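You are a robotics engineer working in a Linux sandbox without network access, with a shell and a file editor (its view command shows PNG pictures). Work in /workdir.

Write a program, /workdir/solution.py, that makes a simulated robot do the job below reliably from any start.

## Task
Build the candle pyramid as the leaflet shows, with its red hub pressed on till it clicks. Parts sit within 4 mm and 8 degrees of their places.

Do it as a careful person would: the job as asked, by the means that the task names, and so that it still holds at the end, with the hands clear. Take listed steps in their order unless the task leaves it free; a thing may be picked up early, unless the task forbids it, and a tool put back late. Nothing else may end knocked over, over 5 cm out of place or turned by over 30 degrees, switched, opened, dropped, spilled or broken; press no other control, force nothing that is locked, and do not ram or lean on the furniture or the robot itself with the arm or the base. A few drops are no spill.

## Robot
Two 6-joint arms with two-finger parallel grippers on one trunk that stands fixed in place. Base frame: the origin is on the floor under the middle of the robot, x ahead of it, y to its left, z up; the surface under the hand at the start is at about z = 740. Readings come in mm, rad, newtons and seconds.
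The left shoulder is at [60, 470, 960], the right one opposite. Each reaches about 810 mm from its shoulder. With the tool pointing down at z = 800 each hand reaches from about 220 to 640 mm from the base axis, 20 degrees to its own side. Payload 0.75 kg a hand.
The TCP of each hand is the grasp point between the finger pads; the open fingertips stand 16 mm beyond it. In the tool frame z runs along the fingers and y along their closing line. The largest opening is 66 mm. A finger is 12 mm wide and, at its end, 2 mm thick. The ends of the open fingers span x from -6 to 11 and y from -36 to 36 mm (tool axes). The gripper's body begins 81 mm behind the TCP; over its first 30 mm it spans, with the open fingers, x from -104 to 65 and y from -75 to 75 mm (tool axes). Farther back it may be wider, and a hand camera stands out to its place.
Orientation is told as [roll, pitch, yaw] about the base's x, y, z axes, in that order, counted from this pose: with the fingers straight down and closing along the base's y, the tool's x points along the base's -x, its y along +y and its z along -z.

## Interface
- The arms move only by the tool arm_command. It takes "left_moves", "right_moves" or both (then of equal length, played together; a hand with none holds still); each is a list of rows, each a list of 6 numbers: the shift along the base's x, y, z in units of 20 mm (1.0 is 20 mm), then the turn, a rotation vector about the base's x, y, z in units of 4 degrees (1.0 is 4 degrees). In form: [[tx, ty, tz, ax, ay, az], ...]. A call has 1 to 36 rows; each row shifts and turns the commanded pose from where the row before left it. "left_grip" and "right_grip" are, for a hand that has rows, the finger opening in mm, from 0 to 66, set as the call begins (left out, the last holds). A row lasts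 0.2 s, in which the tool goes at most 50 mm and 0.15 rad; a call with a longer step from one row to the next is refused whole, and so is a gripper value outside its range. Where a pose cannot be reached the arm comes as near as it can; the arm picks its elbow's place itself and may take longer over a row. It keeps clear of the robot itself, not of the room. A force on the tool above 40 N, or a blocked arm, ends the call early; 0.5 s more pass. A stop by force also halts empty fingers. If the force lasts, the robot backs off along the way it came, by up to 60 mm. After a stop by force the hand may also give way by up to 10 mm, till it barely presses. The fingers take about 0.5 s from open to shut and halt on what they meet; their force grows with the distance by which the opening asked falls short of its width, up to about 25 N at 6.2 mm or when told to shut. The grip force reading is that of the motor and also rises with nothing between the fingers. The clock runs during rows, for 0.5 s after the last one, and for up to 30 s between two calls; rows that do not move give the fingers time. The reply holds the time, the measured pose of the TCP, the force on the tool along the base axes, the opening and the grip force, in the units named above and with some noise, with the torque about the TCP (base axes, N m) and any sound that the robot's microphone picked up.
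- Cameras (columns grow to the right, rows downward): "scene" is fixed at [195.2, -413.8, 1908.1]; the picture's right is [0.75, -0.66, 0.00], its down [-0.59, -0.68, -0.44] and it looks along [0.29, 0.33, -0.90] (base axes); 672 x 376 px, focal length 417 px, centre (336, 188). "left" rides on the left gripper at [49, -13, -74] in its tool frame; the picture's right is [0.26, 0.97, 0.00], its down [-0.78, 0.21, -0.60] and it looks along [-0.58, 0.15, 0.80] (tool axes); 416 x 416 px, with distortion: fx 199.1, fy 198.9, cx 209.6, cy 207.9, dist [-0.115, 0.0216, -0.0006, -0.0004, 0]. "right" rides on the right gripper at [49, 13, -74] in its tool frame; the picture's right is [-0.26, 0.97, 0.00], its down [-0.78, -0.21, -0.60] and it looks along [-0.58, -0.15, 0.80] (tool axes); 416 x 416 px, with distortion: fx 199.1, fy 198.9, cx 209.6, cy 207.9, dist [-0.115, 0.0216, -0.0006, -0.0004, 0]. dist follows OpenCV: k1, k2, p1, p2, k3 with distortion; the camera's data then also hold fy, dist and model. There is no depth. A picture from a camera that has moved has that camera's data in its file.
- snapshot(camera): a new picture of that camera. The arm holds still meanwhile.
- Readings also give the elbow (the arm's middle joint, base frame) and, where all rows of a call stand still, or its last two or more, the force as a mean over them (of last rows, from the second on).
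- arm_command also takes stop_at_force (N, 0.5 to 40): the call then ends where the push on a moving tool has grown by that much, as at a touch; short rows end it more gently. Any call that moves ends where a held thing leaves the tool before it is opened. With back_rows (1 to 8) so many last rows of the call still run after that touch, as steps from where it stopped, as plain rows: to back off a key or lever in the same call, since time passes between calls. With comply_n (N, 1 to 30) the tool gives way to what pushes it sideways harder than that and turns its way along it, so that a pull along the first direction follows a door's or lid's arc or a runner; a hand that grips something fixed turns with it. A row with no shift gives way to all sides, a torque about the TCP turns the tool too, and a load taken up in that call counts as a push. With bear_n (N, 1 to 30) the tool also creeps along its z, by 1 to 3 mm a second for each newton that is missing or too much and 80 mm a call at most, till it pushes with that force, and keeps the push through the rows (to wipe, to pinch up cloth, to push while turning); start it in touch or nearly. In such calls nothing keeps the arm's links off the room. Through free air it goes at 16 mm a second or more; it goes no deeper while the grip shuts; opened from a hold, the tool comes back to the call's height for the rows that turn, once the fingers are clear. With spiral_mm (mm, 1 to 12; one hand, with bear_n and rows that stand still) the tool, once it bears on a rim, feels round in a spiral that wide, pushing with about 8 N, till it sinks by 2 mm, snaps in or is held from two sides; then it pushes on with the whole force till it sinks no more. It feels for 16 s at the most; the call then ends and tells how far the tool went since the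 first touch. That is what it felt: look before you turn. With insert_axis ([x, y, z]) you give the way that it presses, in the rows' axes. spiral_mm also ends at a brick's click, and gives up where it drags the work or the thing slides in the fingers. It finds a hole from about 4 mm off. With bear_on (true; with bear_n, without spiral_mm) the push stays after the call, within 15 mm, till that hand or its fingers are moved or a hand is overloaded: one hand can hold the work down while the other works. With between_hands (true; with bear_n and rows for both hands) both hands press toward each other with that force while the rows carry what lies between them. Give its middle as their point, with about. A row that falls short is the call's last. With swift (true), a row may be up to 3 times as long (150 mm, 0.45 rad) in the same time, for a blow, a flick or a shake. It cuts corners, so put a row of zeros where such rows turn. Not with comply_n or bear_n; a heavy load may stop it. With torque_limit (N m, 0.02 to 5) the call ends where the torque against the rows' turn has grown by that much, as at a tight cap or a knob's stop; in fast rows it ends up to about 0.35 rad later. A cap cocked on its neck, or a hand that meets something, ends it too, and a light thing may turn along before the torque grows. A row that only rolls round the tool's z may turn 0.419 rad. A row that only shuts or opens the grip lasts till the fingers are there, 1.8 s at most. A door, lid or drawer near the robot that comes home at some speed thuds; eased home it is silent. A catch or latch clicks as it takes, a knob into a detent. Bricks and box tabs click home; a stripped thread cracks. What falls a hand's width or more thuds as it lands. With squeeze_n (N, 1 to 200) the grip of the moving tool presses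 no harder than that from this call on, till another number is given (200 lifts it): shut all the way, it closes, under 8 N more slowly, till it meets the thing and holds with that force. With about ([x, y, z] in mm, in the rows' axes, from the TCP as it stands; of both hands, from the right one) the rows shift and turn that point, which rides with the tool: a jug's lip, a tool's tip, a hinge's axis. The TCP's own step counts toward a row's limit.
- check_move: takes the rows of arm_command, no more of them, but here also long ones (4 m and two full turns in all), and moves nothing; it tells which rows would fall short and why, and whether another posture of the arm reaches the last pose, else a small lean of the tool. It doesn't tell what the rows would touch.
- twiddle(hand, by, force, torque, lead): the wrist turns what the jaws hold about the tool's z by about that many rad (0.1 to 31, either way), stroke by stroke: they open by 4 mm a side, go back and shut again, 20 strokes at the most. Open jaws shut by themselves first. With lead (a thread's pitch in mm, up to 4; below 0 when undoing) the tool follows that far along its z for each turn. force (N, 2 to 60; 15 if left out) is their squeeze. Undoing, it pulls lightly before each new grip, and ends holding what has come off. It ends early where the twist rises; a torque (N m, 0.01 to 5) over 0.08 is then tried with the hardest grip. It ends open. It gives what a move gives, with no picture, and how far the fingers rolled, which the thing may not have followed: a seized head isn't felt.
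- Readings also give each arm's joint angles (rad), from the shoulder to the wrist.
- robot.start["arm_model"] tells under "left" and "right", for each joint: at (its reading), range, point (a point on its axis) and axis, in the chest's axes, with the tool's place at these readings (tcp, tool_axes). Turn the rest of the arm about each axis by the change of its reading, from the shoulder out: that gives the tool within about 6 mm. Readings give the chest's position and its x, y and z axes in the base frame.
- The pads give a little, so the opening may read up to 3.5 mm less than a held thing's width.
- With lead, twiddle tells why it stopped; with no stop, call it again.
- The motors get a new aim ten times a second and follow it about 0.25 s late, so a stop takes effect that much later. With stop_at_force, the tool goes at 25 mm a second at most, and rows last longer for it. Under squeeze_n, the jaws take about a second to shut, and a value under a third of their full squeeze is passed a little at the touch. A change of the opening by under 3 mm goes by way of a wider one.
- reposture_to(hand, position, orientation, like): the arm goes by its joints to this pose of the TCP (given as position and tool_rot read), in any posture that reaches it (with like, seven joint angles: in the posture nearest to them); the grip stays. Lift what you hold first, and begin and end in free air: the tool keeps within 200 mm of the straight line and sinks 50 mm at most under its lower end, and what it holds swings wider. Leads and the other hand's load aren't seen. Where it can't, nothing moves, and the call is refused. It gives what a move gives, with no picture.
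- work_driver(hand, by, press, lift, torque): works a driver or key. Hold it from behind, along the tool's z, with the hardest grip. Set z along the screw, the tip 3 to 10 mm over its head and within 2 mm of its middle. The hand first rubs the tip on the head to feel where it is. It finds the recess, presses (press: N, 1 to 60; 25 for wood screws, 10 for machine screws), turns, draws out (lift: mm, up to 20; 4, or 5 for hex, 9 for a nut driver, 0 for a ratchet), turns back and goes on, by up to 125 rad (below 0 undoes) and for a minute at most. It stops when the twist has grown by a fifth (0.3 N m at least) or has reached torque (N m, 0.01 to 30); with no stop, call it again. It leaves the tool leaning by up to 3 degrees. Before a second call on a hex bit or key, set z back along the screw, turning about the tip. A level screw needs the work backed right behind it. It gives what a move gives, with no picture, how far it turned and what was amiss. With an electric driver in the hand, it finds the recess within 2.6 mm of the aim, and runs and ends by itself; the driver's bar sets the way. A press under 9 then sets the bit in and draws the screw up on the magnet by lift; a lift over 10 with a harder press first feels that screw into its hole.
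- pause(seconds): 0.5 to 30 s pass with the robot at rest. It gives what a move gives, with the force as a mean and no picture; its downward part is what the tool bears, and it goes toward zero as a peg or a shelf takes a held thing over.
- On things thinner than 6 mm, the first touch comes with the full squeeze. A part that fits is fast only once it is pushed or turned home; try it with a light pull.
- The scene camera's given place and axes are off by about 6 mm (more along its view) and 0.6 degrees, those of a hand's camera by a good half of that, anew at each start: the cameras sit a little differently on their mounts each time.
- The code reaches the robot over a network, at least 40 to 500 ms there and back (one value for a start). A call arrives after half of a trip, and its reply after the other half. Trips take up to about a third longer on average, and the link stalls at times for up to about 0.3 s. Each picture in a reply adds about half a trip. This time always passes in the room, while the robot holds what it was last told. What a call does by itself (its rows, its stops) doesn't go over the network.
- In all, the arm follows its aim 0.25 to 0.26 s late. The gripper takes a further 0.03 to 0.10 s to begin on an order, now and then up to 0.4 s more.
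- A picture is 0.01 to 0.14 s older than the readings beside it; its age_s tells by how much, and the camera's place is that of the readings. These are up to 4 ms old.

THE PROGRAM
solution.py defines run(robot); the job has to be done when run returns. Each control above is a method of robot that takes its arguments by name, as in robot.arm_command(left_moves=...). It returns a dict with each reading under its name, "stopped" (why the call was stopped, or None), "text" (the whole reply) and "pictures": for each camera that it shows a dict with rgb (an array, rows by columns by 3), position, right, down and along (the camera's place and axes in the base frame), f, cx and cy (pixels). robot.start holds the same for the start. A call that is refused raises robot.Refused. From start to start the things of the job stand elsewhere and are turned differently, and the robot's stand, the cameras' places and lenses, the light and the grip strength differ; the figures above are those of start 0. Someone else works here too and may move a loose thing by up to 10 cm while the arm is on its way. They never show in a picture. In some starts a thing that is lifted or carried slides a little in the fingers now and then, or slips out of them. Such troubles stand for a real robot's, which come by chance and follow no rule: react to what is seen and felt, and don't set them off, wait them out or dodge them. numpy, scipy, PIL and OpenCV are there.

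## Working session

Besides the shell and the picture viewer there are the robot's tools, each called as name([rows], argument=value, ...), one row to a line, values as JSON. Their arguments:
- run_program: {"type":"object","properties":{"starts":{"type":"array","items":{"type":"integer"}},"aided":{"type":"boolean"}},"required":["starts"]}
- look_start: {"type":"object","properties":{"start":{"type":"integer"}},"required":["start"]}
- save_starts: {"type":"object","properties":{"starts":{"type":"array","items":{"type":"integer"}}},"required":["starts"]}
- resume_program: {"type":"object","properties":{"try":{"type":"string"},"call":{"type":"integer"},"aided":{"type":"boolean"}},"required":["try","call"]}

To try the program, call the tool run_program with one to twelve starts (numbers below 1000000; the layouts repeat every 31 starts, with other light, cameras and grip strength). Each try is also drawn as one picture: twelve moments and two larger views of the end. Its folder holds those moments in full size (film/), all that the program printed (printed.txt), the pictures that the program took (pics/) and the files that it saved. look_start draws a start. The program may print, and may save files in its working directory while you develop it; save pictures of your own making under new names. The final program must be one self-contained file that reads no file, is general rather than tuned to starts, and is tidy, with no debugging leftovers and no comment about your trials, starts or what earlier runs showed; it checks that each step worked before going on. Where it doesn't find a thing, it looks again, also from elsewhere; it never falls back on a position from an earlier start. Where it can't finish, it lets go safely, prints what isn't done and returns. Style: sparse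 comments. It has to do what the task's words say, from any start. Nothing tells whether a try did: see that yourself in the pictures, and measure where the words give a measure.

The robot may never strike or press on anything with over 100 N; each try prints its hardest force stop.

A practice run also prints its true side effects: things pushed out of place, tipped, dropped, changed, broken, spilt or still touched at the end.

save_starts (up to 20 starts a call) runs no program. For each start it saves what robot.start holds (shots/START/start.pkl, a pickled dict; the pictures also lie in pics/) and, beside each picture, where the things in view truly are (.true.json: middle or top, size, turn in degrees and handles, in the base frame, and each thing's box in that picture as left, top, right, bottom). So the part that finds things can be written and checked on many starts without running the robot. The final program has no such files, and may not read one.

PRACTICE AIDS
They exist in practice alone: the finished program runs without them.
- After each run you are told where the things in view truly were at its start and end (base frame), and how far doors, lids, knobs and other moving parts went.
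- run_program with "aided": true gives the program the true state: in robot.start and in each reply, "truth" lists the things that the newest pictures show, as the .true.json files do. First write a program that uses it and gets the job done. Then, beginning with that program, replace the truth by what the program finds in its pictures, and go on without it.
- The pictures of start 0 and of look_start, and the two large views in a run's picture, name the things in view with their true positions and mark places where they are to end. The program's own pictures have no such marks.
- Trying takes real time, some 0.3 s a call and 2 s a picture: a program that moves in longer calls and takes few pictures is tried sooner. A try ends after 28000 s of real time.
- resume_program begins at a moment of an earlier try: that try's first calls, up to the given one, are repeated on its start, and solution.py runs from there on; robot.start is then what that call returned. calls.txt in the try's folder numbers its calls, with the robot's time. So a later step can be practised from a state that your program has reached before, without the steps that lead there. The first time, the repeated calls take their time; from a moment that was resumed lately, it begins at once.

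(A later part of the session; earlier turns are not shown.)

```bash
cd /workdir && cat src/j_handle.py src/k_build.py
```

```text
# ---------------------------------------------------------------- handling

def rack_follows(before, after, place, held):
    """Whether the rack around a part's place has kept still in a hand's pictures, although the hand has risen."""
    top = vec(*place.p[:2], TABLE_Z + RACKS[held.kind].corners[:, 2].max())
    points = top + np.column_stack(combinations(np.arange(-60, 61, 3.0), np.arange(-90, 91, 3.0), [0]))
    views = (before, points), (after, points), (after, (after.pose * before.pose.inv())(points))
    was, stays, follows = (pic.lookup(pic.chance(RACK) + pic.chance(WOOD), at[None])[0] for pic, at in views)
    seen = np.all([pic.lookup(pic.chance(BLACK), at[None], 1.0)[0] < 0.3 for pic, at in views], 0)
    for rays in (at - after.pose.p for _, at in views[1:]):
        seen &= cast([(held.shape, held.pose)], after.pose.p, rays / norm(rays, axis=1, keepdims=True))[1] < 0
    return np.abs(was - follows)[seen].sum() + 8 < 0.6 * np.abs(was - stays)[seen].sum()


class Handler(Planner):
    def confirm(self, arm, body):
        """Looks at a body and makes sure that it is still about where it was."""
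        pic = self.look(arm.name, [body])
        fit = pic.fits.get(body)
        if body.lost or fit and fit.count > 25 and fit.support < 0.4 and not body.seat:
            if body is not self.other(arm).held:
                self.lose(body)
                self.discover(pic, [body.kind])
            raise Trouble(f"the {body.kind} is not where it was")
        return pic

    def approach(self, arm, body, grip, tolerance):
        """Brings the open fingers around a body."""
        start, opening = arm.solve(body.pose * grip * backed(BACK_OFF)), {arm.name + "_grip": PARTS[body.kind].opening}
        if body is self.other(arm).held:
            self.follow(arm, self.route(arm, start), **opening)
        else:
            self.travel(arm, start, **opening)
        if not body.seat:
            body.loosen(variances((2, 2, 0.3), (0.3, 0.3, 2)))
        for distance in (14, 0):
            self.confirm(arm, body)
            self.reach(arm, body.pose * grip * backed(distance), tolerance + distance / 10)

    def clasp(self, arm, body, grip):
        """Closes the fingers on a body; gives the last picture before that."""
        self.approach(arm, body, grip, 0.8)
        pic = self.confirm(arm, body)
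        self.log("at grip", arm.pose.twist_to(body.pose * grip))  #DEV
        if norm(arm.pose.p - (body.pose * grip).p) > 1.3:
            self.reach(arm, body.pose * grip, 1)
        self.grip(arm, 0, squeeze_n=6)
        self.grip(arm, 0, squeeze_n=200)
        self.log("closed", arm.width, arm.pose.twist_to(body.pose * grip))  #DEV
        return pic

    def hold(self, arm, body, grip):
        """Notes that a body is in the hand, lined up by the pads."""
        local = arm.pose.inv() * body.pose
        across = np.round(grip.R[:, 1] * 0.75) if body.kind == "vane" else grip.R[:, 1]
        centred = Pose(R=turn_onto(local.R @ across, EY) @ local.R)
        contact = grip(PAD)
        body.put(arm, centred.shifted(local(contact) * (1, 0, 1) - centred(contact)), variances(0, 0))
        body.seat, body.trust, arm.held = None, 0.8, body
        self.unsettle(arm, 1.0, 2.0)

    def pick(self, arm, body, grip):
        part = PARTS[body.kind]
        self.tag = "pick " + body.kind  #DEV
        before = self.clasp(arm, body, grip)
        place, caught = body.pose, -4.5 < arm.width - part.thickness < 6.5
        racked = body.kind in RACKS and not body.seat and place.tilt() < 8 * DEG
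        either_face = body.kind == "vane" and not body.seat and not racked and abs(place.R[2, 2]) > 0.6
        overturned = either_face and (not caught or (arm.width < TAB_WIDTH) != (place.R[2, 2] < 0))
        if overturned:
            body.put(None, place * OVERTURNED, variances(3, 3))
            grip = OVERTURNED.inv() * grip
            self.log("overturned")  #DEV
        if not caught:
            self.let_go(arm, part.opening)
            if not overturned or self.setbacks % 2:
                self.lose(body)
            raise Trouble(f"the {body.kind} is not in the grip")
        self.hold(arm, body, grip)
        self.unsettle(arm, 3.0 * overturned, 3.0 * overturned)
        start = arm.pose
        if racked:
            plumb = Pose(place.p, turn_onto(place.R[:, 2], EZ) @ place.R)
            self.slide(arm, self.aim(arm, plumb, 3), 1.5, free=False, settle=0)
        self.slide(arm, arm.pose.shifted(EZ * 38), 5, free=False)
        was = body.local  #DEV
        after = self.look(arm.name, [body])
        self.log("lifted", arm.width, was.twist_to(body.local))  #DEV
        if racked and rack_follows(before, after, place, body):
            self.slide(arm, start, 3, free=False)
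            body.put(None, place, variances((4, 4, 1), (2, 2, 4)))
            arm.held = None
            self.let_go(arm, part.opening)
            raise Trouble(f"the {body.kind} sticks in its rack")

    def hand_over(self, giver):
        """Lets the other hand take the held part from the opposite side."""
        body, taker, part = giver.held, self.other(giver), PARTS[giver.held.kind]
        self.tag = "hand over"  #DEV
        best = self.handing(giver)
        if not best:
            raise Trouble("no place to change hands")
        _, pose, grip = best
        self.log("meeting", best[0], pose.p.round(), pose.tilt() / DEG, grip(PAD).round())  #DEV
        self.park(taker)
        self.travel(giver, giver.solve(pose * body.local.inv()))
        self.unsettle(giver, 1.5, 2)
        self.clasp(taker, body, grip)
        if abs(taker.width - part.thickness) > 2.5:
            self.let_go(taker, part.opening)
            raise Trouble(f"the {body.kind} is not in the grip")
        self.hold(taker, body, grip)
        giver.held = None
        self.let_go(giver, part.opening)
        self.park(giver)
        self.look(taker.name, [body])

    def unsettle(self, arm, mm, degrees):
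        """Allows for the held part having slid or swung between the fingers."""
        to_origin = lever(arm.held.local.p - PAD + 5 * EZ)
        arm.held.loosen(to_origin @ variances(mm * vec(1, 0.3, 1), degrees * vec(0.6, 1, 0.6)) @ to_origin.T)

    def let_go(self, arm, opening):
        self.grip(arm, opening, squeeze_n=200)
        self.slide(arm, arm.pose * backed(BACK_OFF), 8, free=False)

    def aim(self, arm, goal, height):
        """The tool's pose that holds its part this high over a goal."""
        part, body = PARTS[arm.held.kind], arm.held
        now = goal.inv() * body.pose
        turn = heading((turn_onto(now.R[:, 2], EZ) @ now.R)[:, 0])
        turn -= wrap(turn, part.period) if part.period else 0
        return (goal * turned(turn) * body.local.inv()).shifted(EZ * height)

    def hover(self, arm, goal, rise):
        """Carries the held part to above a goal."""
        cost, poses = self.settings(arm, arm.held, goal, rise)
        if not np.isfinite(cost[0]):
            raise Trouble("the place is out of reach")
        self.travel(arm, arm.solve((poses[0] * arm.held.local.inv()).shifted(EZ * rise)))
        self.unsettle(arm, 1.5, 2)

    def put_down(self, arm, places):
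        """Sets the held part on the table, at the best of these (cost, pose)."""
        body = arm.held
        self.tag = "down " + body.kind  #DEV
        best = cheapest((cost + effort, place, pose) for cost, place in places
                        for effort, pose in [self.release(arm, place)])
        if not best:
            raise Trouble("no place on the table")
        _, place, pose = best
        self.log("put down", body.kind, best[0], place.p.round(), place.tilt() / DEG)  #DEV
        self.hover(arm, pose, 30)
        self.look(arm.name)
        self.reach(arm, self.aim(arm, pose, 6), 1.5, body.local.p, 5)
        self.lower(arm, self.aim(arm, pose, -4), 1.5)
        self.relax(arm)
        sinking = turn_onto(body.pose.R[:, 2], place.R[:, 2])
        body.put(None, Pose((*body.pose.p[:2], place.p[2]), sinking @ body.pose.R), variances((4, 4, 1), (2, 2, 4)))
        arm.held = None
        self.let_go(arm, PARTS[body.kind].opening)
        self.confirm(arm, body)

    def shove(self, arm, body, start, stroke):
        """Sweeps the shut fingertips over the table."""
        self.tag = "shove"  #DEV
        body.failures += 1
        on_body = body.pose.inv() * start
        self.travel(arm, arm.solve(start.shifted(35 * EZ)), **{arm.name + "_grip": 0})
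        self.confirm(arm, body)
        self.reach(arm, (body.pose * on_body).shifted(12 * EZ), 3)
        self.confirm(arm, body)
        low = (body.pose * on_body).shifted(-4 * EZ)
        self.lower(arm, low, 3)
        self.log("down", arm.force, arm.pose.p - low.p)  #DEV
        self.lower(arm, low.shifted(stroke), 3)
        self.log("shoved", arm.force, stroke, arm.pose.p - low.p)  #DEV
        self.slide(arm, arm.pose.shifted(40 * EZ - 8 * unit(stroke)), 8, free=False)
        body.local = body.local.shifted(stroke - 16 * unit(stroke))
        self.lose(body)

    def inspect(self, arm):
        """Looks with both hands at the held part and at what it goes onto."""
        near = dict(tree=["turntable"], yoke=["turntable", "pillar"], hub=["turntable", "yoke"],
                    vane=["turntable", "yoke", "hub", "vane"])
        bodies = [self.base, arm.held] + [body for body in self.of_kind(*near.get(arm.held.kind, ())) if body.seat]
        host = self.host(arm.held.kind)
        fits = [self.look(name, bodies).fits.get(host) for name in (arm.name, OTHER[arm.name])]
        if any(fit and fit.bad for fit in fits) and not any(fit and fit.good for fit in fits):
            self.lose(self.base)
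            raise Trouble("the pyramid is not where it was")

    def push(self, arm, seat, goal, wobble):
        """Lowers the held part toward a pose of the tool; gives the height over its seat that it is then seen at."""
        host = self.host(arm.held.kind)
        step = max(0.5 if wobble else 1.5, norm(goal.p - arm.pose.p) / 30)
        self.lower(arm, goal, step, wobble, 5 if arm.held is self.hub else 1)
        self.unsettle(arm, 1.0, 2.5 if wobble and arm.held.kind == "vane" else 1.5)
        self.base.loosen(variances((0.2, 0.2, 0), (0, 0, 0.1)))
        if host is not self.base or arm.held.kind == "yoke":
            self.sway(0.5, 3)
        self.inspect(arm)
        self.report(arm, host, seat, "pushed")  #DEV
        return (host.pose * seat).local(arm.held.pose.p)[2]

    def press_home(self, arm, seat, height):
        """Pushes a part that has entered its seat to the bottom, the hub until it clicks; tells if it got there."""
        kind = arm.held.kind
        for k, beyond in enumerate((5, 10, 16, 24, 34) if kind == "hub" else (3, 8, 15)):
            if self.clicked() if kind == "hub" else height < 1.3:
                return True
            place = self.host(kind).pose * seat
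            goal = self.aim(arm, self.upright(place) if kind in ("hub", "vane") else place, -beyond)
            height = self.push(arm, seat, goal, 1.0 * (k > 0))
        return (self.clicked() or height < 1.8) if kind == "hub" else height < 2.8

    def clicked(self):
        return "snap" in self.heard or "click" in self.heard

    def thread_yoke(self, arm, seat):
        """Lowers the yoke over the tip of the shaft, which may lean."""
        for height in (215, 213, 196):
            goal = self.aim(arm, self.base.pose * seat, 0)
            goal = goal.shifted(self.rotor.pose((0, 0, height)) - (goal * arm.held.local).p)
            self.reach(arm, goal, 1, arm.held.local.p, 5, vec(1, 1, 0.3))
            self.inspect(arm)
            self.report(arm, self.base, seat, "thread")  #DEV
        self.reach(arm, self.aim(arm, self.base.pose * seat, PARTS["yoke"].entry + 9), 2, arm.held.local.p, 3)

    def oversee(self, arm, seat):
        """Has the other hand watch the held part and its seat from the side."""
        body = arm.held
        reach, distance = (100, 220) if body.kind == "yoke" else (30, 150)
        target = (self.host(body.kind).pose * seat)((0, 0, PARTS[body.kind].rise - HOVER))
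        skin = body.pose(body.shape.skin)
        near = np.exp(-norm(skin - target, axis=1) / reach)
        rim = target + 9 * level(QUARTERS) + 3 * EZ
        points = [*self.random.choice(skin, 8, p=near / near.sum()), *rim]
        self.watch(self.other(arm), target, points, distance, target - arm.camera.pose.p)

    def insert(self, arm, seat):
        body = arm.held
        part, host = PARTS[body.kind], self.host(body.kind)
        self.tag = "set " + body.kind  #DEV
        self.hover(arm, host.pose * seat, part.rise)
        self.oversee(arm, seat)
        self.inspect(arm)
        self.report(arm, host, seat, "far")  #DEV
        if body.kind == "yoke":
            self.thread_yoke(arm, seat)
        self.reach(arm, self.aim(arm, host.pose * seat, part.entry + 6), 2, body.local.p, 5)
        self.heard, stuck = "", 0
        for attempt in range(12):
            self.inspect(arm)
            self.report(arm, host, seat, "over")  #DEV
            stray = self.random.normal(0, 0.7 * (attempt > 3), 3) * (1, 1, 0)
            place = (host.pose * seat).shifted(stray)
            self.reach(arm, self.aim(arm, place, part.entry + 3), 0.6, body.local.p, 5, vec(1, 1, 0.3))
            height = self.push(arm, seat, self.aim(arm, place, part.entry - 7), 1.5 * (attempt > 0))
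            entered = height < part.entry - 2.5 or self.clicked()
            if entered and self.press_home(arm, seat, height):
                break
            now = (host.pose * seat).local(body.pose.p)[2]
            # Fingers that hold a part too low keep it from going home; it is let go and checked.
            stuck += entered and body.kind in RESEATED and now < 0.4 * part.entry
            if stuck > 1:
                break
            self.slide(arm, arm.pose.shifted(EZ * (5 + max(part.entry - now, 0))), 5, free=False)
            self.unsettle(arm, 0.7, 1)
            if attempt % 4 == 3:
                self.unrest += 0.6
                self.unsettle(arm, 2, 4)
                self.oversee(arm, seat)
        else:
            raise Trouble(f"the {body.kind} does not go in")
        self.relax(arm)
        body.put(host, host.pose.inv() * body.pose, variances(1.5, 2))
        body.seat, body.trust, arm.held = seat, 0.4, None
        self.let_go(arm, part.opening)
        self.tag = "done " + body.kind  #DEV
        self.turns = 0
        if body.kind in (*ROTOR, "yoke"):
            self.sway(1, 4)
        for name in HANDS:
            self.look(name)
        self.log("sits", body.kind, "after", attempt + 1, seat.local(body.local.p), body.local.tilt() / DEG, body.trust)  #DEV

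    def twist(self, arm, grip, angle):
        """Turns the rotor with a light grip on its column."""
        self.approach(arm, self.rotor, grip, 1.5)
        self.grip(arm, 0, squeeze_n=5)
        angles = np.linspace(0, angle, int(abs(angle) / DEG / 3) + 3)[1:]
        self.play(arm, arm.solve(self.base.pose * turned(angles) * self.rotor.local * grip), free=False, settle=3)
        self.relax(arm)
        self.let_go(arm, PARTS["turntable"].opening)

    def nudge(self, arm, tools):
        """Dips the shut fingers between two vanes and takes them along an arc."""
        self.travel(arm, arm.solve(tools[0] * backed(60)), **{arm.name + "_grip": 0})
        self.look(arm.name)
        eased = tools[6].shifted(10 * unit(tools[5].p - tools[6].p))
        path = [arm.q]
        for tool in (tools[0] * backed(60), *tools, eased, eased * backed(60)):
            path += list(joint_line(path[-1], arm.solve(tool), 9))
        if not self.play(arm, np.array(path[1:]), free=False):
            raise Trouble("the arm was stopped")

    def turn_rotor(self, angle):
        self.tag = "turn"  #DEV
        by_vane = bool(self.seated("vane"))
        planner, most = (self.nudging, 125 * DEG) if by_vane else (self.twisting, 80 * DEG)
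        self.turns += 1
        for step in np.clip(angle, -most, most) * vec(1, 0.75, 0.5, 0.3):
            best = cheapest(planner(arm, step) for arm in self.arms.values() if not arm.held)
            if best:
                break
        else:
            raise Trouble("the rotor is out of reach")
        self.turns -= step != angle
        _, arm, way = best
        before = self.rotor.local  #DEV
        self.park(self.other(arm))
        if by_vane:
            self.nudge(arm, way)
        else:
            self.twist(arm, way, step)
        self.rotor.local = turned(step) * self.rotor.local
        self.sway(1, 5)
        if by_vane:
            top = self.hub.pose((0, 0, 40))
            self.watch(arm, top, top + 95 * level(np.arange(12) * np.pi / 6), 200)
        self.look(arm.name)
        self.log("turned", arm.name, step / DEG, before.twist_to(self.rotor.local))  #DEV

    def straighten(self):
        """Takes hold of a seated vane and brings the leaning rotor back over the middle, where it stays."""
        self.tag = "straighten"  #DEV
        taking = self.taking(self.seated("vane"))
        if not taking:
            return self.turn_rotor(30 * DEG)
        _, arm, body, grip = taking
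        body.failures += 1
        self.approach(arm, body, grip, 1.2)
        self.grip(arm, 0, squeeze_n=6)
        self.reach(arm, arm.pose.shifted((self.upright(body.pose).p - body.pose.p) * (1, 1, 0)), 1.2, step=1.5)
        self.sway(1.5, 4, rotvec(turn_onto(self.rotor.local.R[:, 2], EZ))[:2])
        self.let_go(arm, PARTS["vane"].opening)
        self.look(arm.name)


# ---------------------------------------------------------------- the job

class Builder(Handler):
    def __init__(self, robot):
        super().__init__(robot)
        self.passed_on, self.missed, self.setbacks, self.reviewed = [], [], 0, False
        self.mishaps = Trouble, robot.Refused, ValueError, IndexError

    def sits_badly(self, body):
        askew = norm(body.seat.local(body.local.p) * (0.7, 0.7, 1)) > 3.5 or body.local.tilt() > 9 * DEG
        return askew and body.kind in RESEATED and body.reseatings < 3

    def audit(self):
        """Takes back the parts that, also at a second look, have left their seats or sit badly."""
        doubtful = [body for body in self.seated(*STEPS) if body.trust < 0 or self.sits_badly(body)]
        for body in doubtful:
            self.log("doubt", body.kind, body.trust, body.seat.local(body.local.p), body.local.tilt() / DEG)  #DEV
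            body.put(body.parent, Pose(body.seat.p, turn_onto(body.local.R[:, 2], EZ) @ body.local.R), variances(2, 3))
            body.trust = 0.1
        if doubtful and not self.base.lost:
            self.base.loosen(variances((3, 3, 0), (0, 0, 3)))
            self.review(doubtful[:2])
        for body in doubtful:
            if body.trust < 0:
                self.lose(body)
            elif self.sits_badly(body):
                self.log("sits badly", body.kind, body.seat.local(body.local.p), body.local.tilt() / DEG)  #DEV
                body.seat = None
                body.reseatings += 1

    def find(self, bodies):
        """Makes sure that the base and one of these bodies are known; looks for parts that have just gone astray."""
        needed = [body for body in self.of_kind("base", *STEPS)
                  if body.lost and (body in (self.base, *bodies) or body not in self.missed)]
        if needed:
            self.thorough = True
            for arm in self.arms.values():
                self.park(arm)
            self.discover(self.look("scene"), LANDMARKS)
            self.search(needed, 3 if any(not body.lost for body in bodies) and not self.base.lost else 12)
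        self.missed = [body for body in self.bodies if body.lost]
        if self.base.lost or all(body.lost for body in bodies) and self.free_seats(bodies[0].kind):
            self.setbacks += 2
            raise Trouble("not found")

    def make_room(self):
        """Shifts a vane that lies where the base would stand much better; tells whether it did."""
        bar = min([self.site_cost(self.base.pose)] + [cost for cost, _ in self.base_sites()]) - 2.5
        for body in self.loose("vane") if bar > 0 else ():
            if norm(body.pose.p - self.base.pose.p) < 280 and body.pose.tilt() > 15 * DEG and not body.failures:
                with self.supposing(gone=[body]):
                    helps = any(cost < bar for cost, _ in self.base_sites())
                if helps and self.taking([body]):
                    return self.shift([body])
        return False

    def move_base(self):
        """Brings a base that stands awkwardly for the arms to a better place; tells whether it did."""
        places = [place for place in self.base_sites() if place[0] < self.site_cost(self.base.pose) - 1.5]
        self.log("site", self.base.pose.p.round(), self.site_cost(self.base.pose), [(round(float(c), 1), p.p[:2]) for c, p in places[:1]])  #DEV
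        options = []
        for arm in self.arms.values() if places else ():
            costs, grips = self.takings(arm, self.base)
            for cost, place in places[:6]:
                total = cost + costs + self.settings(arm, self.base, place, 30, np.isfinite(costs))[0]
                options.append((total.min(), arm, grips[total.argmin()]))
        best = cheapest(options)
        if best:
            self.base.failures += 1
            self.pick(best[1], self.base, best[2])
            self.put_down(best[1], places)
        return bool(best)

    def shift(self, bodies):
        """Takes up one of these parts, or shoves one, or takes up one that is in their way; tells whether it could."""
        taking = self.taking(bodies)
        for body in () if taking else bodies:
            way = self.shoving(body)
            if way:
                self.shove(way[1], body, *way[2:])
                self.find([body])
                return True
        taking = taking or self.taking([other for other in map(self.blocker, bodies) if other])
        if not taking:
            return False
        _, arm, body, grip = taking
        costs, grips = self.takings(arm, body, None, PARTS[body.kind].plain)
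        if np.isfinite(costs.min()):
            costs, grips = costs[np.isfinite(costs)], grips[np.isfinite(costs)]
            totals = [costs + onward for onward, _ in self.stopovers(arm, body, grips)]
            grip = grips[np.min(totals or [costs], 0).argmin()]
        body.failures += 1
        self.pick(arm, body, grip)
        return True

    def set_aside(self, arm):
        body = arm.held
        places = self.base_sites() if body is self.base else self.stopovers(arm, body, body.local.inv()[None])
        self.put_down(arm, [(np.min(cost), place) for cost, place in places])

    def clear_ground(self, kind):
        """Shifts a later part that would be hard to take beside the grown pyramid; tells whether there was one."""
        for body in self.loose(*STEPS[STEPS.index(kind) + 1:]):
            with self.supposing(due=body):
                later = self.taking([body], rolled=body.failures > 0)
            if later and later[0] > 5 and not body.failures:
                now = self.taking([body], rolled=False)
                later = not now or now[0] > later[0] - 2
            if not later and body.failures < 4 and self.shift([body]):
                return True
        return False

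    def deliver(self, arm):
        """Seats the held part, or else turns the rotor for it or puts it down."""
        body = arm.held
        if body is self.base:
            return self.set_aside(arm)
        if body.kind == "vane" and body.local.R[2, 2] > 0.55 and self.setbacks % 4 < 3:
            return self.hand_over(arm)
        self.find([body])
        best = None
        if body.kind == self.next_step() and self.setbacks % 3 < 2:
            best = cheapest((costs[0] + bool(angle), seat, angle)
                            for (_, seat, angle), costs in self.seatings(body, {arm: True}).items())
        if not best:
            self.set_aside(arm)
        elif best[2]:
            self.turn_rotor(best[2])
        else:
            self.insert(arm, best[1])

    def advance(self, kind):
        """One piece of work toward seating the next part of this kind."""
        self.find([body for body in self.of_kind(kind) if not body.seat])
        if kind != self.next_step():
            return
        if kind == "turntable" and self.base.failures < 3 and (self.make_room() or self.move_base()):
            return
        if kind in ("turntable", "pillar", "yoke", "hub") and not self.seated(kind) and self.clear_ground(kind):
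            return
        loose = self.loose(kind)
        # A seat beyond one arm's reach can be filled by the other arm from a seat that both reach.
        seated = [body for body in self.seated(kind) if kind in ("pillar", "candle") and body not in self.passed_on]
        plans = self.plan(kind, loose + seated) if loose else []
        self.log(kind, [(round(float(p[0]), 2), p[1].name, round(p[5] / DEG)) for p in plans])  #DEV
        if not plans:
            if not self.shift(loose):
                for body in loose:
                    body.loosen(variances(5, 6))
                    self.lose(body)
                raise Trouble("out of reach")
            return
        _, arm, body, grip, seat, angle = (min if kind in ROTOR else max)(plans, key=lambda plan: plan[0])
        if angle:
            return self.turn_rotor(angle)
        if body.seat:
            self.passed_on.append(body)
        self.log("take", body.pose.p.round(), body.pose.tilt() / DEG, "grip", grip(PAD).round(), np.arccos(-grip.R[2, 2]) / DEG)  #DEV
        body.failures += 1
        self.pick(arm, body, grip)
        self.insert(arm, seat)
        body.failures -= 1

    def withdraw(self):
        """Gets both hands clear after something went wrong."""
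        self.floor = TABLE_Z
        for arm in self.arms.values():
            with contextlib.suppress(*self.mishaps):
                self.relax(arm)
            with contextlib.suppress(*self.mishaps):
                if self.clearance(arm, arm.q[None])[0] < 20:
                    if arm.held:
                        self.slide(arm, arm.pose.shifted(EZ * PARTS[arm.held.kind].rise), 5, free=False)
                    else:
                        self.let_go(arm, max(arm.width, 19))

    def lean(self):
        return norm(self.base.pose.local(self.hub.pose.p)[:2])

    def review(self, bodies):
        """Looks from both sides at the whole pyramid, and closely at these parts of it."""
        for arm in self.arms.values():
            self.park(arm)
        self.tag = "review"  #DEV
        self.sway(1, 1)
        for arm in self.arms.values():
            if not arm.held:
                self.view(arm, self.base.pose((0, 0, 120)), 280, 25 * DEG)
                self.look(arm.name)
                for body in bodies:
                    top = body.pose((0, 0, body.shape.corners[:, 2].max() if body is self.hub else 10))
                    with contextlib.suppress(Trouble):
                        self.watch(arm, top, top + 18 * level(QUARTERS) + 3 * EZ, 170)
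                        self.look(arm.name)
                self.log("lean", self.base.pose.local(self.hub.pose.p))  #DEV
                self.park(arm)

    def proceed(self):
        """Does the next piece of work; tells whether all is done."""
        self.audit()
        holder, kind = next((arm for arm in self.arms.values() if arm.held), None), self.next_step()
        reviewed, self.reviewed = self.reviewed, False
        if holder:
            self.deliver(holder)
        elif kind:
            self.advance(kind)
        elif not reviewed:
            self.review([self.hub])
            self.reviewed = True
        elif self.lean() > 3:
            self.straighten()
        else:
            return True
        return False

    def build(self):
        record, rounds = 0, 0
        with contextlib.suppress(*self.mishaps):
            self.survey()
        while rounds < 20 and self.setbacks < 9:
            self.checkpoint()  #DEV
            if len(self.seated(*STEPS)) > record:
                record, rounds, self.setbacks = len(self.seated(*STEPS)), 0, 0
            rounds += 1
            self.unrest = min(0.4 * self.setbacks, 1.5)
            try:
                if self.proceed():
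                    return
            except self.mishaps as trouble:
                print(f"{self.next_step() or 'last look'}: {trouble}; trying again")
                self.setbacks += 1
                self.withdraw()

    def finish(self):
        """Puts down what is still held, clears the hands and tells how far the job got."""
        for arm in self.arms.values():
            for _ in range(3):
                with contextlib.suppress(*self.mishaps):
                    if arm.held:
                        self.set_aside(arm)
                with contextlib.suppress(*self.mishaps):
                    self.park(arm)
        missing = [f"{len(self.free_seats(kind))} x {kind}" for kind in STEPS if self.free_seats(kind)]
        missing += ["the rotor leans"] * bool(not missing and self.lean() > 4)
        print("Not in place: " + ", ".join(missing) if missing else "The pyramid is built.")


def run(robot):
    builder = Builder(robot)
    builder.build()
    builder.finish()
```

```bash
cd /workdir && cat src/h_motion.py src/i_plan.py
```

```text
# ---------------------------------------------------------------- moving

JOINT_COST = vec(450, 450, 350, 170, 200, 130)
OPEN = 66


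class Trouble(Exception):
    """A step that did not work and has to be tried in another way."""


def within_limits(q):
    return ((q > JOINT_LOW) & (q < JOINT_HIGH)).all(-1)


def joint_line(a, b, step):
    count = int(norm((b - a) * JOINT_COST) / step) + 1
    return a + (b - a) * np.arange(1, count + 1)[:, None] / count


class Mover(Eyes):
    def __init__(self, robot):
        super().__init__(robot)
        self.random = np.random.default_rng(0)
        self.last = robot.start
        self.floor, self.heard = TABLE_Z, ""
        self.unrest = 0.0
        self.table = np.zeros((1, 3))

    def other(self, arm):
        return self.arms[OTHER[arm.name]]

    def call(self, control, **arguments):
        self.last = getattr(self.robot, control)(**arguments)
        self.heard += str(self.last.get("heard") or "")
        for arm in self.arms.values():
            arm.read(self.last)
        return self.last

    def check_holds(self):
        for arm in self.arms.values():
            body = arm.held
            if body and arm.width < min(0.4 * PARTS[body.kind].thickness, 4):
                arm.held = None
                self.lose(body)
                raise Trouble(f"the {body.kind} slipped out")

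    def look(self, name, bodies=None):
        pic = self.develop(name, self.robot.snapshot(camera=name)["pictures"][name])
        self.study(pic, bodies)
        return pic

    def distances(self, points, far, ignore):
        """How far each point is from the things and the robot's stand, exact up to its own limit."""
        solids = [(body.shape, body.pose) for body in self.bodies if body.shape and body not in ignore]
        low, high = points.min(0) - 100, points.max(0) + 100
        for shape, pose in solids + [(STAND, Pose())]:
            centre = pose(shape.centre)
            if norm(centre - np.clip(centre, low, high)) < shape.radius:
                d = points - centre
                near = np.flatnonzero(np.einsum("ij,ij->i", d, d) < np.maximum(shape.radius + far, 0) ** 2)
                far[near] = shape.distance(pose.local(points[near]), far[near])
        return far

    def clearance(self, arm, q, width=None, load=None, ignore=(), cap=40.0, partner=True, fine=False):
        """For each row of joint angles, the room between this arm and everything else, up to a cap.

        For fine work the fingertips' room counts several times, since their place is known best.
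        """
        if load is None and arm.held:
            load = arm.held.shape, arm.held.local
        centres, radii = arm.balls(q, arm.width if width is None else width, load)
        points, radii = centres.reshape(-1, 3), np.tile(radii, len(q))
        other = self.other(arm)
        far = np.minimum(points[:, 2] - self.floor, cap + radii)
        far = self.distances(points, far, [*ignore, arm.held, partner or other.held])
        if partner:
            low, high = points.min(0) - 100, points.max(0) + 100
            theirs, sizes = other.balls(other.q[None], other.width)
            for centre, size in zip(theirs[0][sizes > 5], sizes[sizes > 5] + 20):
                if norm(centre - np.clip(centre, low, high)) < size:
                    d = points - centre
                    far = np.minimum(far, np.sqrt(np.einsum("ij,ij->i", d, d)) - size)
        return ((far - radii) * (np.maximum(7 / radii, 1) if fine else 1)).reshape(len(q), -1).min(1)

    def play(self, arm, path, free=True, settle=1, **options):
        """Runs one arm along a path of joint readings; tells whether it ran to the end."""
        start = arm.settled()
        rows = [row.tolist() for row in arm.rows(path)] + [[0] * 6] * settle
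        for first in range(0, len(rows), 36):
            reply = self.call("arm_command", **{arm.name + "_moves": rows[first:first + 36]}, **options)
            if reply["stopped"] or "out of reach" in reply["text"]:
                arm.aim, arm.way = arm.q + arm.sag, np.zeros(6)
                arm.command = arm.read_pose(arm.aim)
                arm.lead_cov[:, 0, 0] += 0.01 ** 2
                self.check_holds()
                arm.balked.append(arm.q)
                return False
        self.check_holds()
        if free:
            arm.learn_lead(start)
        return True

    def grip(self, arm, width, **options):
        return self.call("arm_command", **{arm.name + "_moves": [[0] * 6], arm.name + "_grip": float(width)}, **options)

    def line(self, arm, goal, step):
        """Joint readings along the straight way to a pose."""
        start = arm.pose_at(arm.settled())
        twist = start.twist_to(goal)
        count = int(max(norm(twist[:3]), 250 * norm(twist[3:])) / step) + 1
        path = np.array([arm.solve(start.moved(twist * k / count)) for k in range(1, count + 1)])
        if (np.abs(np.diff([arm.q, *path], axis=0)) > 1).any() or (path[:, 2] < 0.3).any():
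            raise Trouble("out of reach")
        return path

    def slide(self, arm, goal, step=20, **options):
        return self.play(arm, self.line(arm, goal, step), **options)

    def reach(self, arm, goal, tolerance=0.8, point=(0, 0, 0), step=15, weights=vec(1, 1, 1)):
        """Slides to a pose and corrects until a point of the tool is there."""
        for k in range(7):
            off, askew = norm((arm.pose(point) - goal(point)) * weights), norm(rotvec(arm.pose.R @ goal.R.T))
            if off < tolerance * (1 + 0.15 * k) and askew < DEG:
                break
            if not self.slide(arm, goal, step):
                raise Trouble("the arm was stopped")

    def lower(self, arm, goal, step, wobble=0.0, settle=1):
        """Slides into contact; the wrist may circle meanwhile to work a peg into its hole."""
        path = self.line(arm, goal, step)
        phase = np.arange(len(path)) * 1.1
        size = wobble / HAND * np.minimum(np.arange(len(path))[::-1] / 3, 1)
        sideways = size * np.sin(phase) / np.sin(path[:, 4])
        path[:, 3:] += np.column_stack([sideways, size * np.cos(phase), -sideways * np.cos(path[:, 4])])
        return self.play(arm, path, free=False, settle=settle)

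    def relax(self, arm):
        """Takes the strain out of an arm that presses on something."""
        arm.aim, arm.way = arm.q + arm.sag, np.zeros(6)
        self.play(arm, [arm.q], free=False, settle=0)

    def route(self, arm, goal, margin=25):
        """Corners of a free way through joint space: out of the clutter at both ends, and over it between them."""
        ends = np.array([arm.q, goal])
        room, tools = self.clearance(arm, ends), arm.pose_at(ends)

        def free(*corners):
            q = np.vstack([joint_line(a, b, 15) for a, b in zip(corners, corners[1:])])
            steps = norm((q[:, None] - ends) * JOINT_COST, axis=2)
            need = np.minimum((np.minimum(room * 0.7, room) - 1 + 0.04 * steps).min(1), margin)
            floor = np.minimum((tools.p[:, 2] - 15 + 0.08 * steps).min(1), TABLE_Z + 170)
            return (arm.pose_at(q).p[:, 2] >= floor).all() and (self.clearance(arm, q, cap=margin + 1) >= need).all()

        if free(*ends):
            return [goal]
        sides = []
        for end, tool in zip(ends, tools):
            ways = -tool.R[:, 2], arm.shoulder - tool.p, tool.p - self.base.pose.p
            back, home, away = (unit(way * (1, 1, 0)) for way in ways)
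            outs = [arm.solve(tool.shifted(EZ * up + far * way)) for up, far, way in (
                (70, 0, back), (50, 45, back), (10, 50, back), (30, 0, back), (140, 0, back), (60, 100, back),
                (40, 70, home), (100, 120, home), (30, 50, away), (110, 80, away), (15, 30, away))]
            outs = [out for out in outs if within_limits(out) and np.abs(out - end).max() < 1 and free(end, out)]
            sides.append([[end, out] for out in outs] + [[end]])
        for attempt in range(200):
            mine, theirs = sides[attempt % 2], sides[1 - attempt % 2]
            if attempt < 8:
                way, step = mine[0], vec(0, -0.18, 0, 0, 0, 0) * (attempt // 2)
            else:
                way = mine[self.random.integers(len(mine))]
                step = (arm.ready - way[-1]) * self.random.uniform(-0.2, 1) + self.random.normal(0, 0.2, 6)
                step *= self.random.uniform(0.2, 1)
            corner = np.clip(way[-1] + step, JOINT_LOW, JOINT_HIGH)
            if free(way[-1], corner):
                mine.append(way + [corner])
                for other in (theirs[-1], min(theirs, key=lambda other: norm((other[-1] - corner) * JOINT_COST))):
                    if free(corner, other[-1]):
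                        way = (mine[-1] + other[::-1])[::1 - 2 * (attempt % 2)]
                        for k in range(len(way) - 2, 0, -1):
                            if free(way[k - 1], way[k + 1]):
                                del way[k]
                        return way[1:]
        return None

    def travel(self, arm, goal, **options):
        """Goes to a posture; the other arm makes way if need be."""
        other = self.other(arm)
        (mine,), sizes = arm.balls(goal[None], OPEN)
        (theirs,), their_sizes = other.balls(other.q[None], OPEN)
        apart = (norm(mine[:, None] - theirs, axis=2) - sizes[:, None] - their_sizes).min()
        corners = apart > 70 and self.route(arm, goal)
        if not corners:
            self.park(other)
            corners = self.route(arm, goal)
        self.follow(arm, corners, **options)

    def follow(self, arm, corners, **options):
        if not corners:
            raise Trouble("no free way")
        path = [arm.q]
        for corner in corners:
            path += [*joint_line(path[-1], corner, 42), corner]
        if not self.play(arm, np.array(path[1:]), **options):
            raise Trouble("the arm was stopped")

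    def park(self, arm):
        """Takes an arm to its rest; the other one goes first if it is in the way."""
        if np.abs(arm.q - arm.ready).max() > 0.1:
            other, corners = self.other(arm), self.route(arm, arm.ready)
            if not corners:
                self.follow(other, self.route(other, other.ready))
            self.follow(arm, corners or self.route(arm, arm.ready))

    def viewpoints(self, arm, target, distances, slopes, azimuths=np.arange(0, 360, 15) * DEG):
        """Joint angles at which the hand's camera faces a point, with the distance and direction of each view."""
        distance, slope, azimuth, roll = combinations(distances, slopes, azimuths, np.arange(-180, 180, 30) * DEG)
        sight = unit(vec(-0.22, 0, 1))
        R = tool_axes(azimuth, np.pi / 2 - slope, roll)
        direction = R[..., 2]
        R = R @ turn_onto(sight, EZ)
        q = arm.solve(Pose(target - direction * distance[:, None] - R @ arm.camera.local.p, R))
        ok = within_limits(q)
        return q[ok], distance[ok], direction[ok]

    def travel_to_best(self, arm, q, cost, room=30):
        """Goes to the cheapest of these postures that is free and can be got to."""
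        q = q[np.argsort(cost + norm((q - arm.q) * JOINT_COST, axis=1) / 1500)[:600]]
        for first in range(0, len(q), 50):
            batch = q[first:first + 50]
            for goal in batch[self.clearance(arm, batch, OPEN) > room][:2]:
                corners = self.route(arm, goal)
                if corners:
                    return self.follow(arm, corners, **{arm.name + "_grip": OPEN})
        raise Trouble("no place for the camera")

    def view(self, arm, target, distance, slope, azimuth=None):
        """Takes the hand's camera as near to the given view as it can get."""
        slopes = slope + vec(0, -15, 15, -30, 30) * DEG
        q, distances, directions = self.viewpoints(arm, target, distance * vec(1, 1.3, 1.7, 2.3), slopes)
        cost = np.log(distances / distance) * 1.5 + np.abs(np.arcsin(-directions[:, 2]) - slope)
        if azimuth is not None:
            cost += np.abs(wrap(np.arctan2(directions[:, 1], directions[:, 0]) - azimuth)) * np.cos(slope)
        self.travel_to_best(arm, q, cost)

    def in_sight(self, arm, q, points):
        """How well the hand's camera sees each point from each posture, from 0 to 1."""
        cameras = arm.pose_at(q) * arm.camera.local
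        local = cameras.inv()(points)
        rays = points - cameras.p[:, None]
        x, _, z = np.moveaxis(arm.pose_at(q).inv()(points) - arm.camera.local.p, -1, 0)
        below_fingers = x > -0.5 * z
        ahead, up = STAND_EDGE[0] - cameras.p[:, :1], STAND_EDGE[1] - cameras.p[:, 2:]
        past_stand = (ahead < 0) | (rays[..., 2] * ahead > rays[..., 0] * up)
        framed = np.abs(local[..., :2]).max(-1) < local[..., 2]
        return (below_fingers & framed & past_stand) * np.clip(2.6 - norm(rays, axis=2) / 220, 0, 1)

    def search(self, bodies, views):
        """Takes pictures from one place after another until these bodies are surely known."""
        grid = np.column_stack(combinations(np.arange(200, 740, 40.0), np.arange(-700, 600, 40.0), [TABLE_Z + 20]))
        need = np.ones(len(grid))
        kinds = [kind for kind in COUNTS if any(body.kind == kind for body in bodies)]
        for _ in range(views):
            unsure = [body for body in bodies if not body.sure]
            if not unsure:
                break
            unseen = {body.kind for body in unsure if body.lost} - {"leaflet"}
            self.floor = max([TABLE_Z] + [rest.top for rest in RESTS if rest.kind in unseen])
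            weight = need * (0.02 + any(body.lost for body in unsure))
            for body in unsure:
                racks = [rack for rack in self.of_kind("rack") if rack.shape is RACKS.get(body.kind, False)]
                for clue in [body] if body.shape else racks:
                    off = norm(grid - clue.pose(clue.shape.centre), axis=1) / (100 if body.lost else 30)
                    weight += need ** 0.3 * 3 * np.exp(-0.5 * off ** 2)
            options = []
            for arm in self.arms.values():
                if not arm.held:
                    targets = grid[self.random.choice(len(grid), 12, p=weight ** 2 / (weight ** 2).sum())]
                    q = np.vstack([self.viewpoints(arm, at, vec(300, 400), vec(50, 70) * DEG)[0] for at in targets])
                    q = self.random.permutation(q)[:500]
                    q = q[(arm.pose_at(q).p[:, 2] > self.floor + 50) & (arm.pose_at(q).p[:, 1] * arm.sign < 0)]
                    if len(q):
                        options.append((arm, q, -2 * np.log(self.in_sight(arm, q, grid) @ weight + 1e-3)))
            try:
                arm, q, cost = min(options, key=lambda option: option[2].min())
                self.travel_to_best(arm, q, cost)
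                need *= 1 - 0.75 * self.in_sight(arm, arm.q[None], grid)[0]
                self.discover(self.look(arm.name), kinds)
            except (Trouble, ValueError):
                self.floor = TABLE_Z
                for arm in self.arms.values():
< truncated lines 293-482 >
        finally:
            for node, state in states.items():
                vars(node).update(state)

    def next_step(self):
        return next((kind for kind in STEPS if self.free_seats(kind)), None)

    def loose(self, *kinds):
        return [body for body in self.of_kind(*kinds) if not body.seat and not body.lost]

    def blocker(self, body):
        """The loose part that keeps both hands from this one, if there is one."""
        others = sorted(set(self.loose(*STEPS)) - {body},
                        key=lambda other: norm(other.pose(other.shape.centre) - body.pose.p))
        for k, other in enumerate(others[:5]):
            with self.supposing(gone=others[:k + 1]):
                if self.taking([body]) or self.shoving(body):
                    return other
        return None

    def seatings(self, body, wanted):
        """Costs of seating a body with each wanted grip of each arm, as {(arm, seat, turn of the rotor): costs}."""
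        costs, tried = {}, set()
        for angle in sorted(np.arange(-160, 181, 20) * DEG, key=abs) if self.can_turn(body.kind) else [0]:
            effort = (0.4 + 0.6 * self.turns) * bool(angle) + 0.2 * abs(angle)
            with self.supposing(angle):
                for (arm, grips), seat in itertools.product(wanted.items(), self.free_seats(body.kind)):
                    direction = arm, round((heading(seat.p) + angle) / DEG) % 360
                    if np.any(grips) and direction not in tried:
                        tried.add(direction)
                        goal, rise = self.host(body.kind).pose * seat, PARTS[body.kind].rise
                        costs[arm, seat, angle] = self.settings(arm, body, goal, rise, grips)[0] + effort
        return costs

    def can_turn(self, kind):
        return kind == "tree" or kind == "vane" and bool(self.seated(kind))

    def plan(self, kind, sources):
        """For each seat that can be filled, the best way as (cost, arm, body, grip, seat, turn of the rotor)."""
        takings = {(arm, body): self.takings(arm, body, None, PARTS[kind].plain)
                   for arm in self.arms.values() for body in sources}
        wanted = {arm: np.isfinite([takings[arm, body][0] for body in sources]).any(0) for arm in self.arms.values()}
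        options = []
        for (arm, seat, angle), setting in self.seatings(sources[0], wanted).items():
            for body in sources:
                total = takings[arm, body][0] + setting + 0.5 * body.failures + 3 * bool(body.seat)
                options.append((total.min(), arm, body, takings[arm, body][1][total.argmin()], seat, angle))
        plans = [cheapest(option for option in options if option[4] is seat) for seat in self.free_seats(kind)]
        return [plan for plan in plans if plan]

    def twisting(self, arm, angle):
        """The best grip for turning the rotor by its column, as (cost, arm, grip)."""
        rotor, part = self.rotor, PARTS["turntable"]
        grips = part.turns[:, None] * part.grips
        cost, start = np.broadcast_to(part.costs, grips.p.shape[:-1]), arm.solve(rotor.pose * grips)
        for share in (0, 0.5, 1.1):
            with self.supposing(angle * share):
                cost = cost + self.access(arm, rotor, rotor.pose * part.turns, part.grips, 0, np.isfinite(cost)) / 2
                cost[np.abs(arm.solve(rotor.pose * grips) - start).max(-1) > 2.2] = np.inf
        return cost.min(), arm, grips[np.unravel_index(cost.argmin(), cost.shape)]

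    def nudging(self, arm, angle):
        """The best way for shut fingers to push a seated vane round, as (cost, arm, poses of the tool)."""
        way = np.sign(angle)
        gaps = [heading(vane.pose.R[:, 0]) - way * 30 * DEG for vane in self.seated("vane")]
        gap, azimuth, tilt, roll = combinations(gaps, np.arange(-90, 91, 30) * DEG, vec(15, 30, 45) * DEG, QUARTERS)
        arcs = np.linspace(0, angle + way * 14 * DEG, 7)
        tips = self.hub.pose((0, 0, 33)) + 100 * level(gap + arcs[:, None])
        tools = Pose(tips, tool_axes(azimuth, tilt, roll)) * Pose((-1, 0, 16))
        stations = [(arcs[k], arm.solve(tools[k] * backed(back)))
                    for k, back in ((0, 0), (6, 0), (2, 0), (4, 0), (0, 60), (6, 60))]
        q = np.array([station for _, station in stations])
        cost = strain(q).max(0) + norm((q[0] - arm.ready) * JOINT_COST, axis=-1) / 1000
        cost = np.where((np.ptp(q, axis=0) < 1.2).all(-1), cost, np.inf)
        room = np.full(len(cost), 12.0)
        for arc, station in stations:
            ok = np.isfinite(cost) & (room > 5)
            if ok.any():
                with self.supposing(arc):
                    room[ok] = np.minimum(room[ok], self.clearance(arm, station[ok], 0, False, (), 12, False))
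        cost = np.where(room > 5, cost + 2 * (1 - room / 12) ** 2 + self.random.random(len(cost)) * self.unrest, np.inf)
        return cost.min(), arm, tools[:, cost.argmin()]

    def handing(self, giver):
        """Where the other hand can best take over a part that is held from below, as (cost, pose, grip)."""
        body, taker, part = giver.held, self.other(giver), PARTS[giver.held.kind]
        held = body.local.inv()[None]
        facing = part.plain & (part.grips.R[..., 2] @ held.R[0, :, 2] < -0.6)
        grips = part.grips[facing]
        low, high = (270, -300, TABLE_Z + 100, -np.pi, 0, -np.pi), (520, 300, TABLE_Z + 350, np.pi, np.pi, np.pi)
        draws = self.random.uniform(low, high, (4000, 6))
        poses = Pose(draws[:, :3], tool_axes(*draws[:, 3:].T))
        aside = np.maximum(280 - norm((poses.p - self.base.pose.p)[:, :2], axis=1), 0) / 50
        aside += (poses.p[:, 2] - TABLE_Z) / 300
        cost = strain(giver.solve(poses * held)) + strain(taker.solve(poses[:, None] * grips)).min(1, initial=np.inf)
        best = np.argsort(cost + aside)[:60]
        cost = self.access(giver, body, poses[best], held, 0) + self.access(taker, body, poses[best], grips, 0)
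        cost += part.costs[facing] + aside[best, None] + grips.R[..., 2] @ held.R[0, :, 2] * 3
        return cheapest((cost[k, j], poses[best[k]], grips[j]) for k, j in np.ndindex(cost.shape))

    def room_around(self, body, poses, cap):
        """The room between a body at each pose and the other things; none outside the area that they span."""
        points = poses(body.shape.skin)
        room = self.distances(points.reshape(-1, 3), np.full(points.size // 3, float(cap)), [body])
        inside = (points[..., :2] @ self.table[:, :2].T + self.table[:, 2]).max((-2, -1)) < 10
        return room.reshape(points.shape[:-1]).min(-1) * inside

    def stopovers(self, arm, body, grips):
        """Free places for a part, each with the costs of putting it there with these grips and seating it later."""
        part, places, draw = PARTS[body.kind], [], np.random.default_rng(self.setbacks)
        needs = dict.fromkeys(self.arms.values(), np.full(len(part.costs), np.inf))
        with self.supposing(due=None if body.kind == self.next_step() else body, empty=arm):
            for (taker, _, _), costs in self.seatings(body, dict.fromkeys(needs, part.plain)).items():
                needs[taker] = np.minimum(needs[taker], costs + part.costs)
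        rests = [rest for rest in RESTS if rest.kind == body.kind and rest.on_table]
        usual, rare = ([rest.pose for rest in rests if rest.rare == rare] for rare in (False, True))
        as_held = body.pose.R, tool_axes(0, 0.5, 0) @ grips.R[0].T
        anyhow = [Pose(-EZ * (body.shape.corners @ R[2]).min(), R) for R in as_held]
        for poses in (usual, rare, anyhow):
            for pose in poses:
                count = 1500 if len(part.turns.p) > 3 else 10000
                points = draw.uniform((250, -400, TABLE_Z), (580, 560, TABLE_Z), (count, 3))
                spots = Pose(points, rot_z(draw.uniform(0, 2 * np.pi, count))) * pose
                spots = spots[self.distances(spots(body.shape.centre[None])[:, 0], np.full(count, 30.0), [body]) > 22]
                cost = strain(arm.solve(spots[:, None, None] * part.releases[::4, None] * grips)).min((1, 2))
                spots, cost = spots[np.isfinite(cost)], cost[np.isfinite(cost)]
                around = spots[:, None, None] * part.turns[::4, None]
                cost += np.min([(strain(taker.solve(around * part.grips[need < 20])) + need[need < 20])
                                .min((1, 2), initial=20) for taker, need in needs.items()], 0)
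                cost += np.maximum(250 - norm(spots.p - self.base.pose.p, axis=1), 0) / 40 + draw.random(len(cost))
                cost += self.remoteness(spots)
                spots = spots[np.argsort(cost)]
                for first in range(0, len(cost), 40):
                    if sum(costs.min() < 6 for costs, _ in places) > 5 or len(places) > 150:
                        break
                    places += self.rated(arm, body, grips, spots[first:first + 40], needs)
            if places:
                break
        return sorted(places, key=lambda place: place[0].min())[:10]

    def rated(self, arm, body, grips, spots, needs):
        """Those stopovers at which there is room for the part and the hand."""
        part, room = PARTS[body.kind], self.room_around(body, spots, 50)
        spots, room = spots[room > 14], room[room > 14]
        if not len(room):
            return []
        releases, around = ((spots[:, None] * turns).flat() for turns in (part.releases, part.turns))
        costs = self.access(arm, body, releases, grips, 30).reshape(len(room), -1, len(grips.p)).min(1)
        with self.supposing(due=body, empty=arm):
            onward = np.min([(self.access(taker, body, around, part.grips, 40, need < 20) + need)
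                             .reshape(len(room), -1).min(1, initial=16) for taker, need in needs.items()], 0)
        costs += (onward - room / 50 + self.remoteness(spots))[:, None]
        return [(cost, spot) for cost, spot in zip(costs, spots) if np.isfinite(cost.min())]

    def remoteness(self, spots):
        return np.maximum(self.stretch(spots.p) - 580, 0) / 30

    def stretch(self, points):
        return np.min([norm(points - arm.shoulder, axis=-1) for arm in self.arms.values()], 0)

    def site_cost(self, pose):
        """How awkward it is for the two arms to build on a base that stands here."""
        left, right = (norm((pose.p - self.arms[name].shoulder)[:2]) for name in HANDS)
        askew = abs(wrap(heading(pose.R[:, 0]) - 30 * DEG, 120 * DEG))
        cups = pose(np.column_stack([CUPS, np.zeros(3)]))
        far_cup = norm((cups[cups[:, 1].argmax()] - self.arms["left"].shoulder)[:2])
        extra = np.interp(left, (675, 705), (0, 3.5)) + 20 * (pose.tilt() > 2.5 * DEG)
        excess = np.maximum(vec(left - 560, right - 590, far_cup - 685, askew / DEG - 15), 0)
        return extra + excess @ (1 / vec(50, 40, 15, 12))

    def base_sites(self):
        """The best free places for the base, each with a cost."""
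        places = []
        for x, y in zip(*combinations(np.arange(340, 600, 10.0), np.arange(-220, 140, 10.0))):
            place = min((Pose((x, y, TABLE_Z), rot_z(yaw * DEG)) for yaw in (30, 42)), key=self.site_cost)
            room = self.room_around(self.base, place, 40)
            if room > 10:
                places.append((self.site_cost(place) + 2 * (1 - room / 40) ** 2, place))
        return sorted(places, key=lambda place: place[0])[:12]

    def shoving(self, body):
        """A way for shut fingertips to push a lying vane to where it can be taken, as (cost, arm, pose, stroke)."""
        if body.kind != "vane" or body.pose.tilt() < 15 * DEG:
            return None
        azimuth, tilt, roll = combinations(np.arange(-80, 81, 10) * DEG, np.arange(10, 56, 5) * DEG, QUARTERS)
        hands = Pose(R=tool_axes(azimuth, tilt, roll)) * Pose(-PAD)
        middle = body.pose((52, 0, 4))
        skin = body.pose(body.shape.skin) - middle
        options = []
        for angle, length in itertools.product((0, 12, 60, 90, 120, 168, 180, 192, 240, 270, 300, 348), (35, 60)):
            way = level(heading(body.pose.R[:, 0]) + angle * DEG)
            moved = [body.pose.shifted(way * length * share) for share in (0, 0.3, 0.6, 1)]
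            rooms = [self.room_around(body, pose, 20) for pose in moved]
            gap = 20 - (skin[np.abs(skin @ cross(EZ, way)) < 8] @ way).min()
            start, stroke = hands.shifted(vec(*(middle - gap * way)[:2], TABLE_Z + 3)), way * (length + 16)
            for arm in self.arms.values() if min(rooms[1:]) >= min(rooms[0], 4) else ():
                steps = 0, stroke / 2, stroke, 35 * EZ, stroke + 35 * EZ
                q = np.array([arm.solve(start.shifted(step)) for step in steps])
                cost = strain(q).max(0) + tilt / 2
                best = np.argsort(cost)[:min(np.isfinite(cost).sum(), 60)]
                if len(best):
                    room = np.min([self.clearance(arm, station[best], 0, False, [body], 12, False) for station in q], 0)
                    cost = np.where(room > -1, cost[best] - room / 4, np.inf)
                    if np.isfinite(cost.min()):
                        gain = self.stretch(moved[0]((20, 0, 0))) - self.stretch(moved[-1]((20, 0, 0)))
                        onward = min(self.takings(taker, body, moved[-1])[0].min() for taker in self.arms.values())
                        onward = min(onward, 30 - gain / 5 if gain > 15 else np.inf)
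                        options.append((cost.min() + onward - rooms[-1] / 10, arm, start[best[cost.argmin()]], stroke))
        return cheapest(options)

    def watch(self, arm, target, points, distance=150, across=None):
        """Brings a free hand's camera to where it sees most of these points, best across another line of sight."""
        q, distances, directions = self.viewpoints(arm, target, distance * vec(1, 1.3, 1.8, 2.4), vec(20, 35, 50) * DEG)
        cost = np.log(distances) + np.abs(directions[:, 2] + 0.5) + 0.5 * strain(q)
        cost += self.random.random(len(q)) * self.unrest
        if across is not None:
            cost += 1.5 * (directions @ unit(across * (1, 1, 0))) ** 2
        worker = self.other(arm)
        scene = [(worker.shape, worker.pose), *worker.solids(arm.name)]
        scene += [(body.shape, body.pose) for body in self.bodies if not body.lost and body is not worker.held]
        cameras = arm.pose_at(q) * arm.camera.local
        for point in points:
            rays = cameras.p - point
            local = (cameras.inv() * Pose(point)).p
            hidden = np.abs(local[:, :2]).max(1) > 0.95 * local[:, 2]
            hidden |= cast(scene, point, rays / norm(rays, axis=1, keepdims=True))[0] < distances
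            own = [(shape, arm.camera.local.inv()) for shape in (fingers(OPEN - 6), hand_body(OPEN))]
            hidden |= cast(own, np.zeros(3), local / norm(local, axis=1, keepdims=True))[1] >= 0
            cost += 4 / len(points) * hidden
        self.travel_to_best(arm, q, cost, 22)
```

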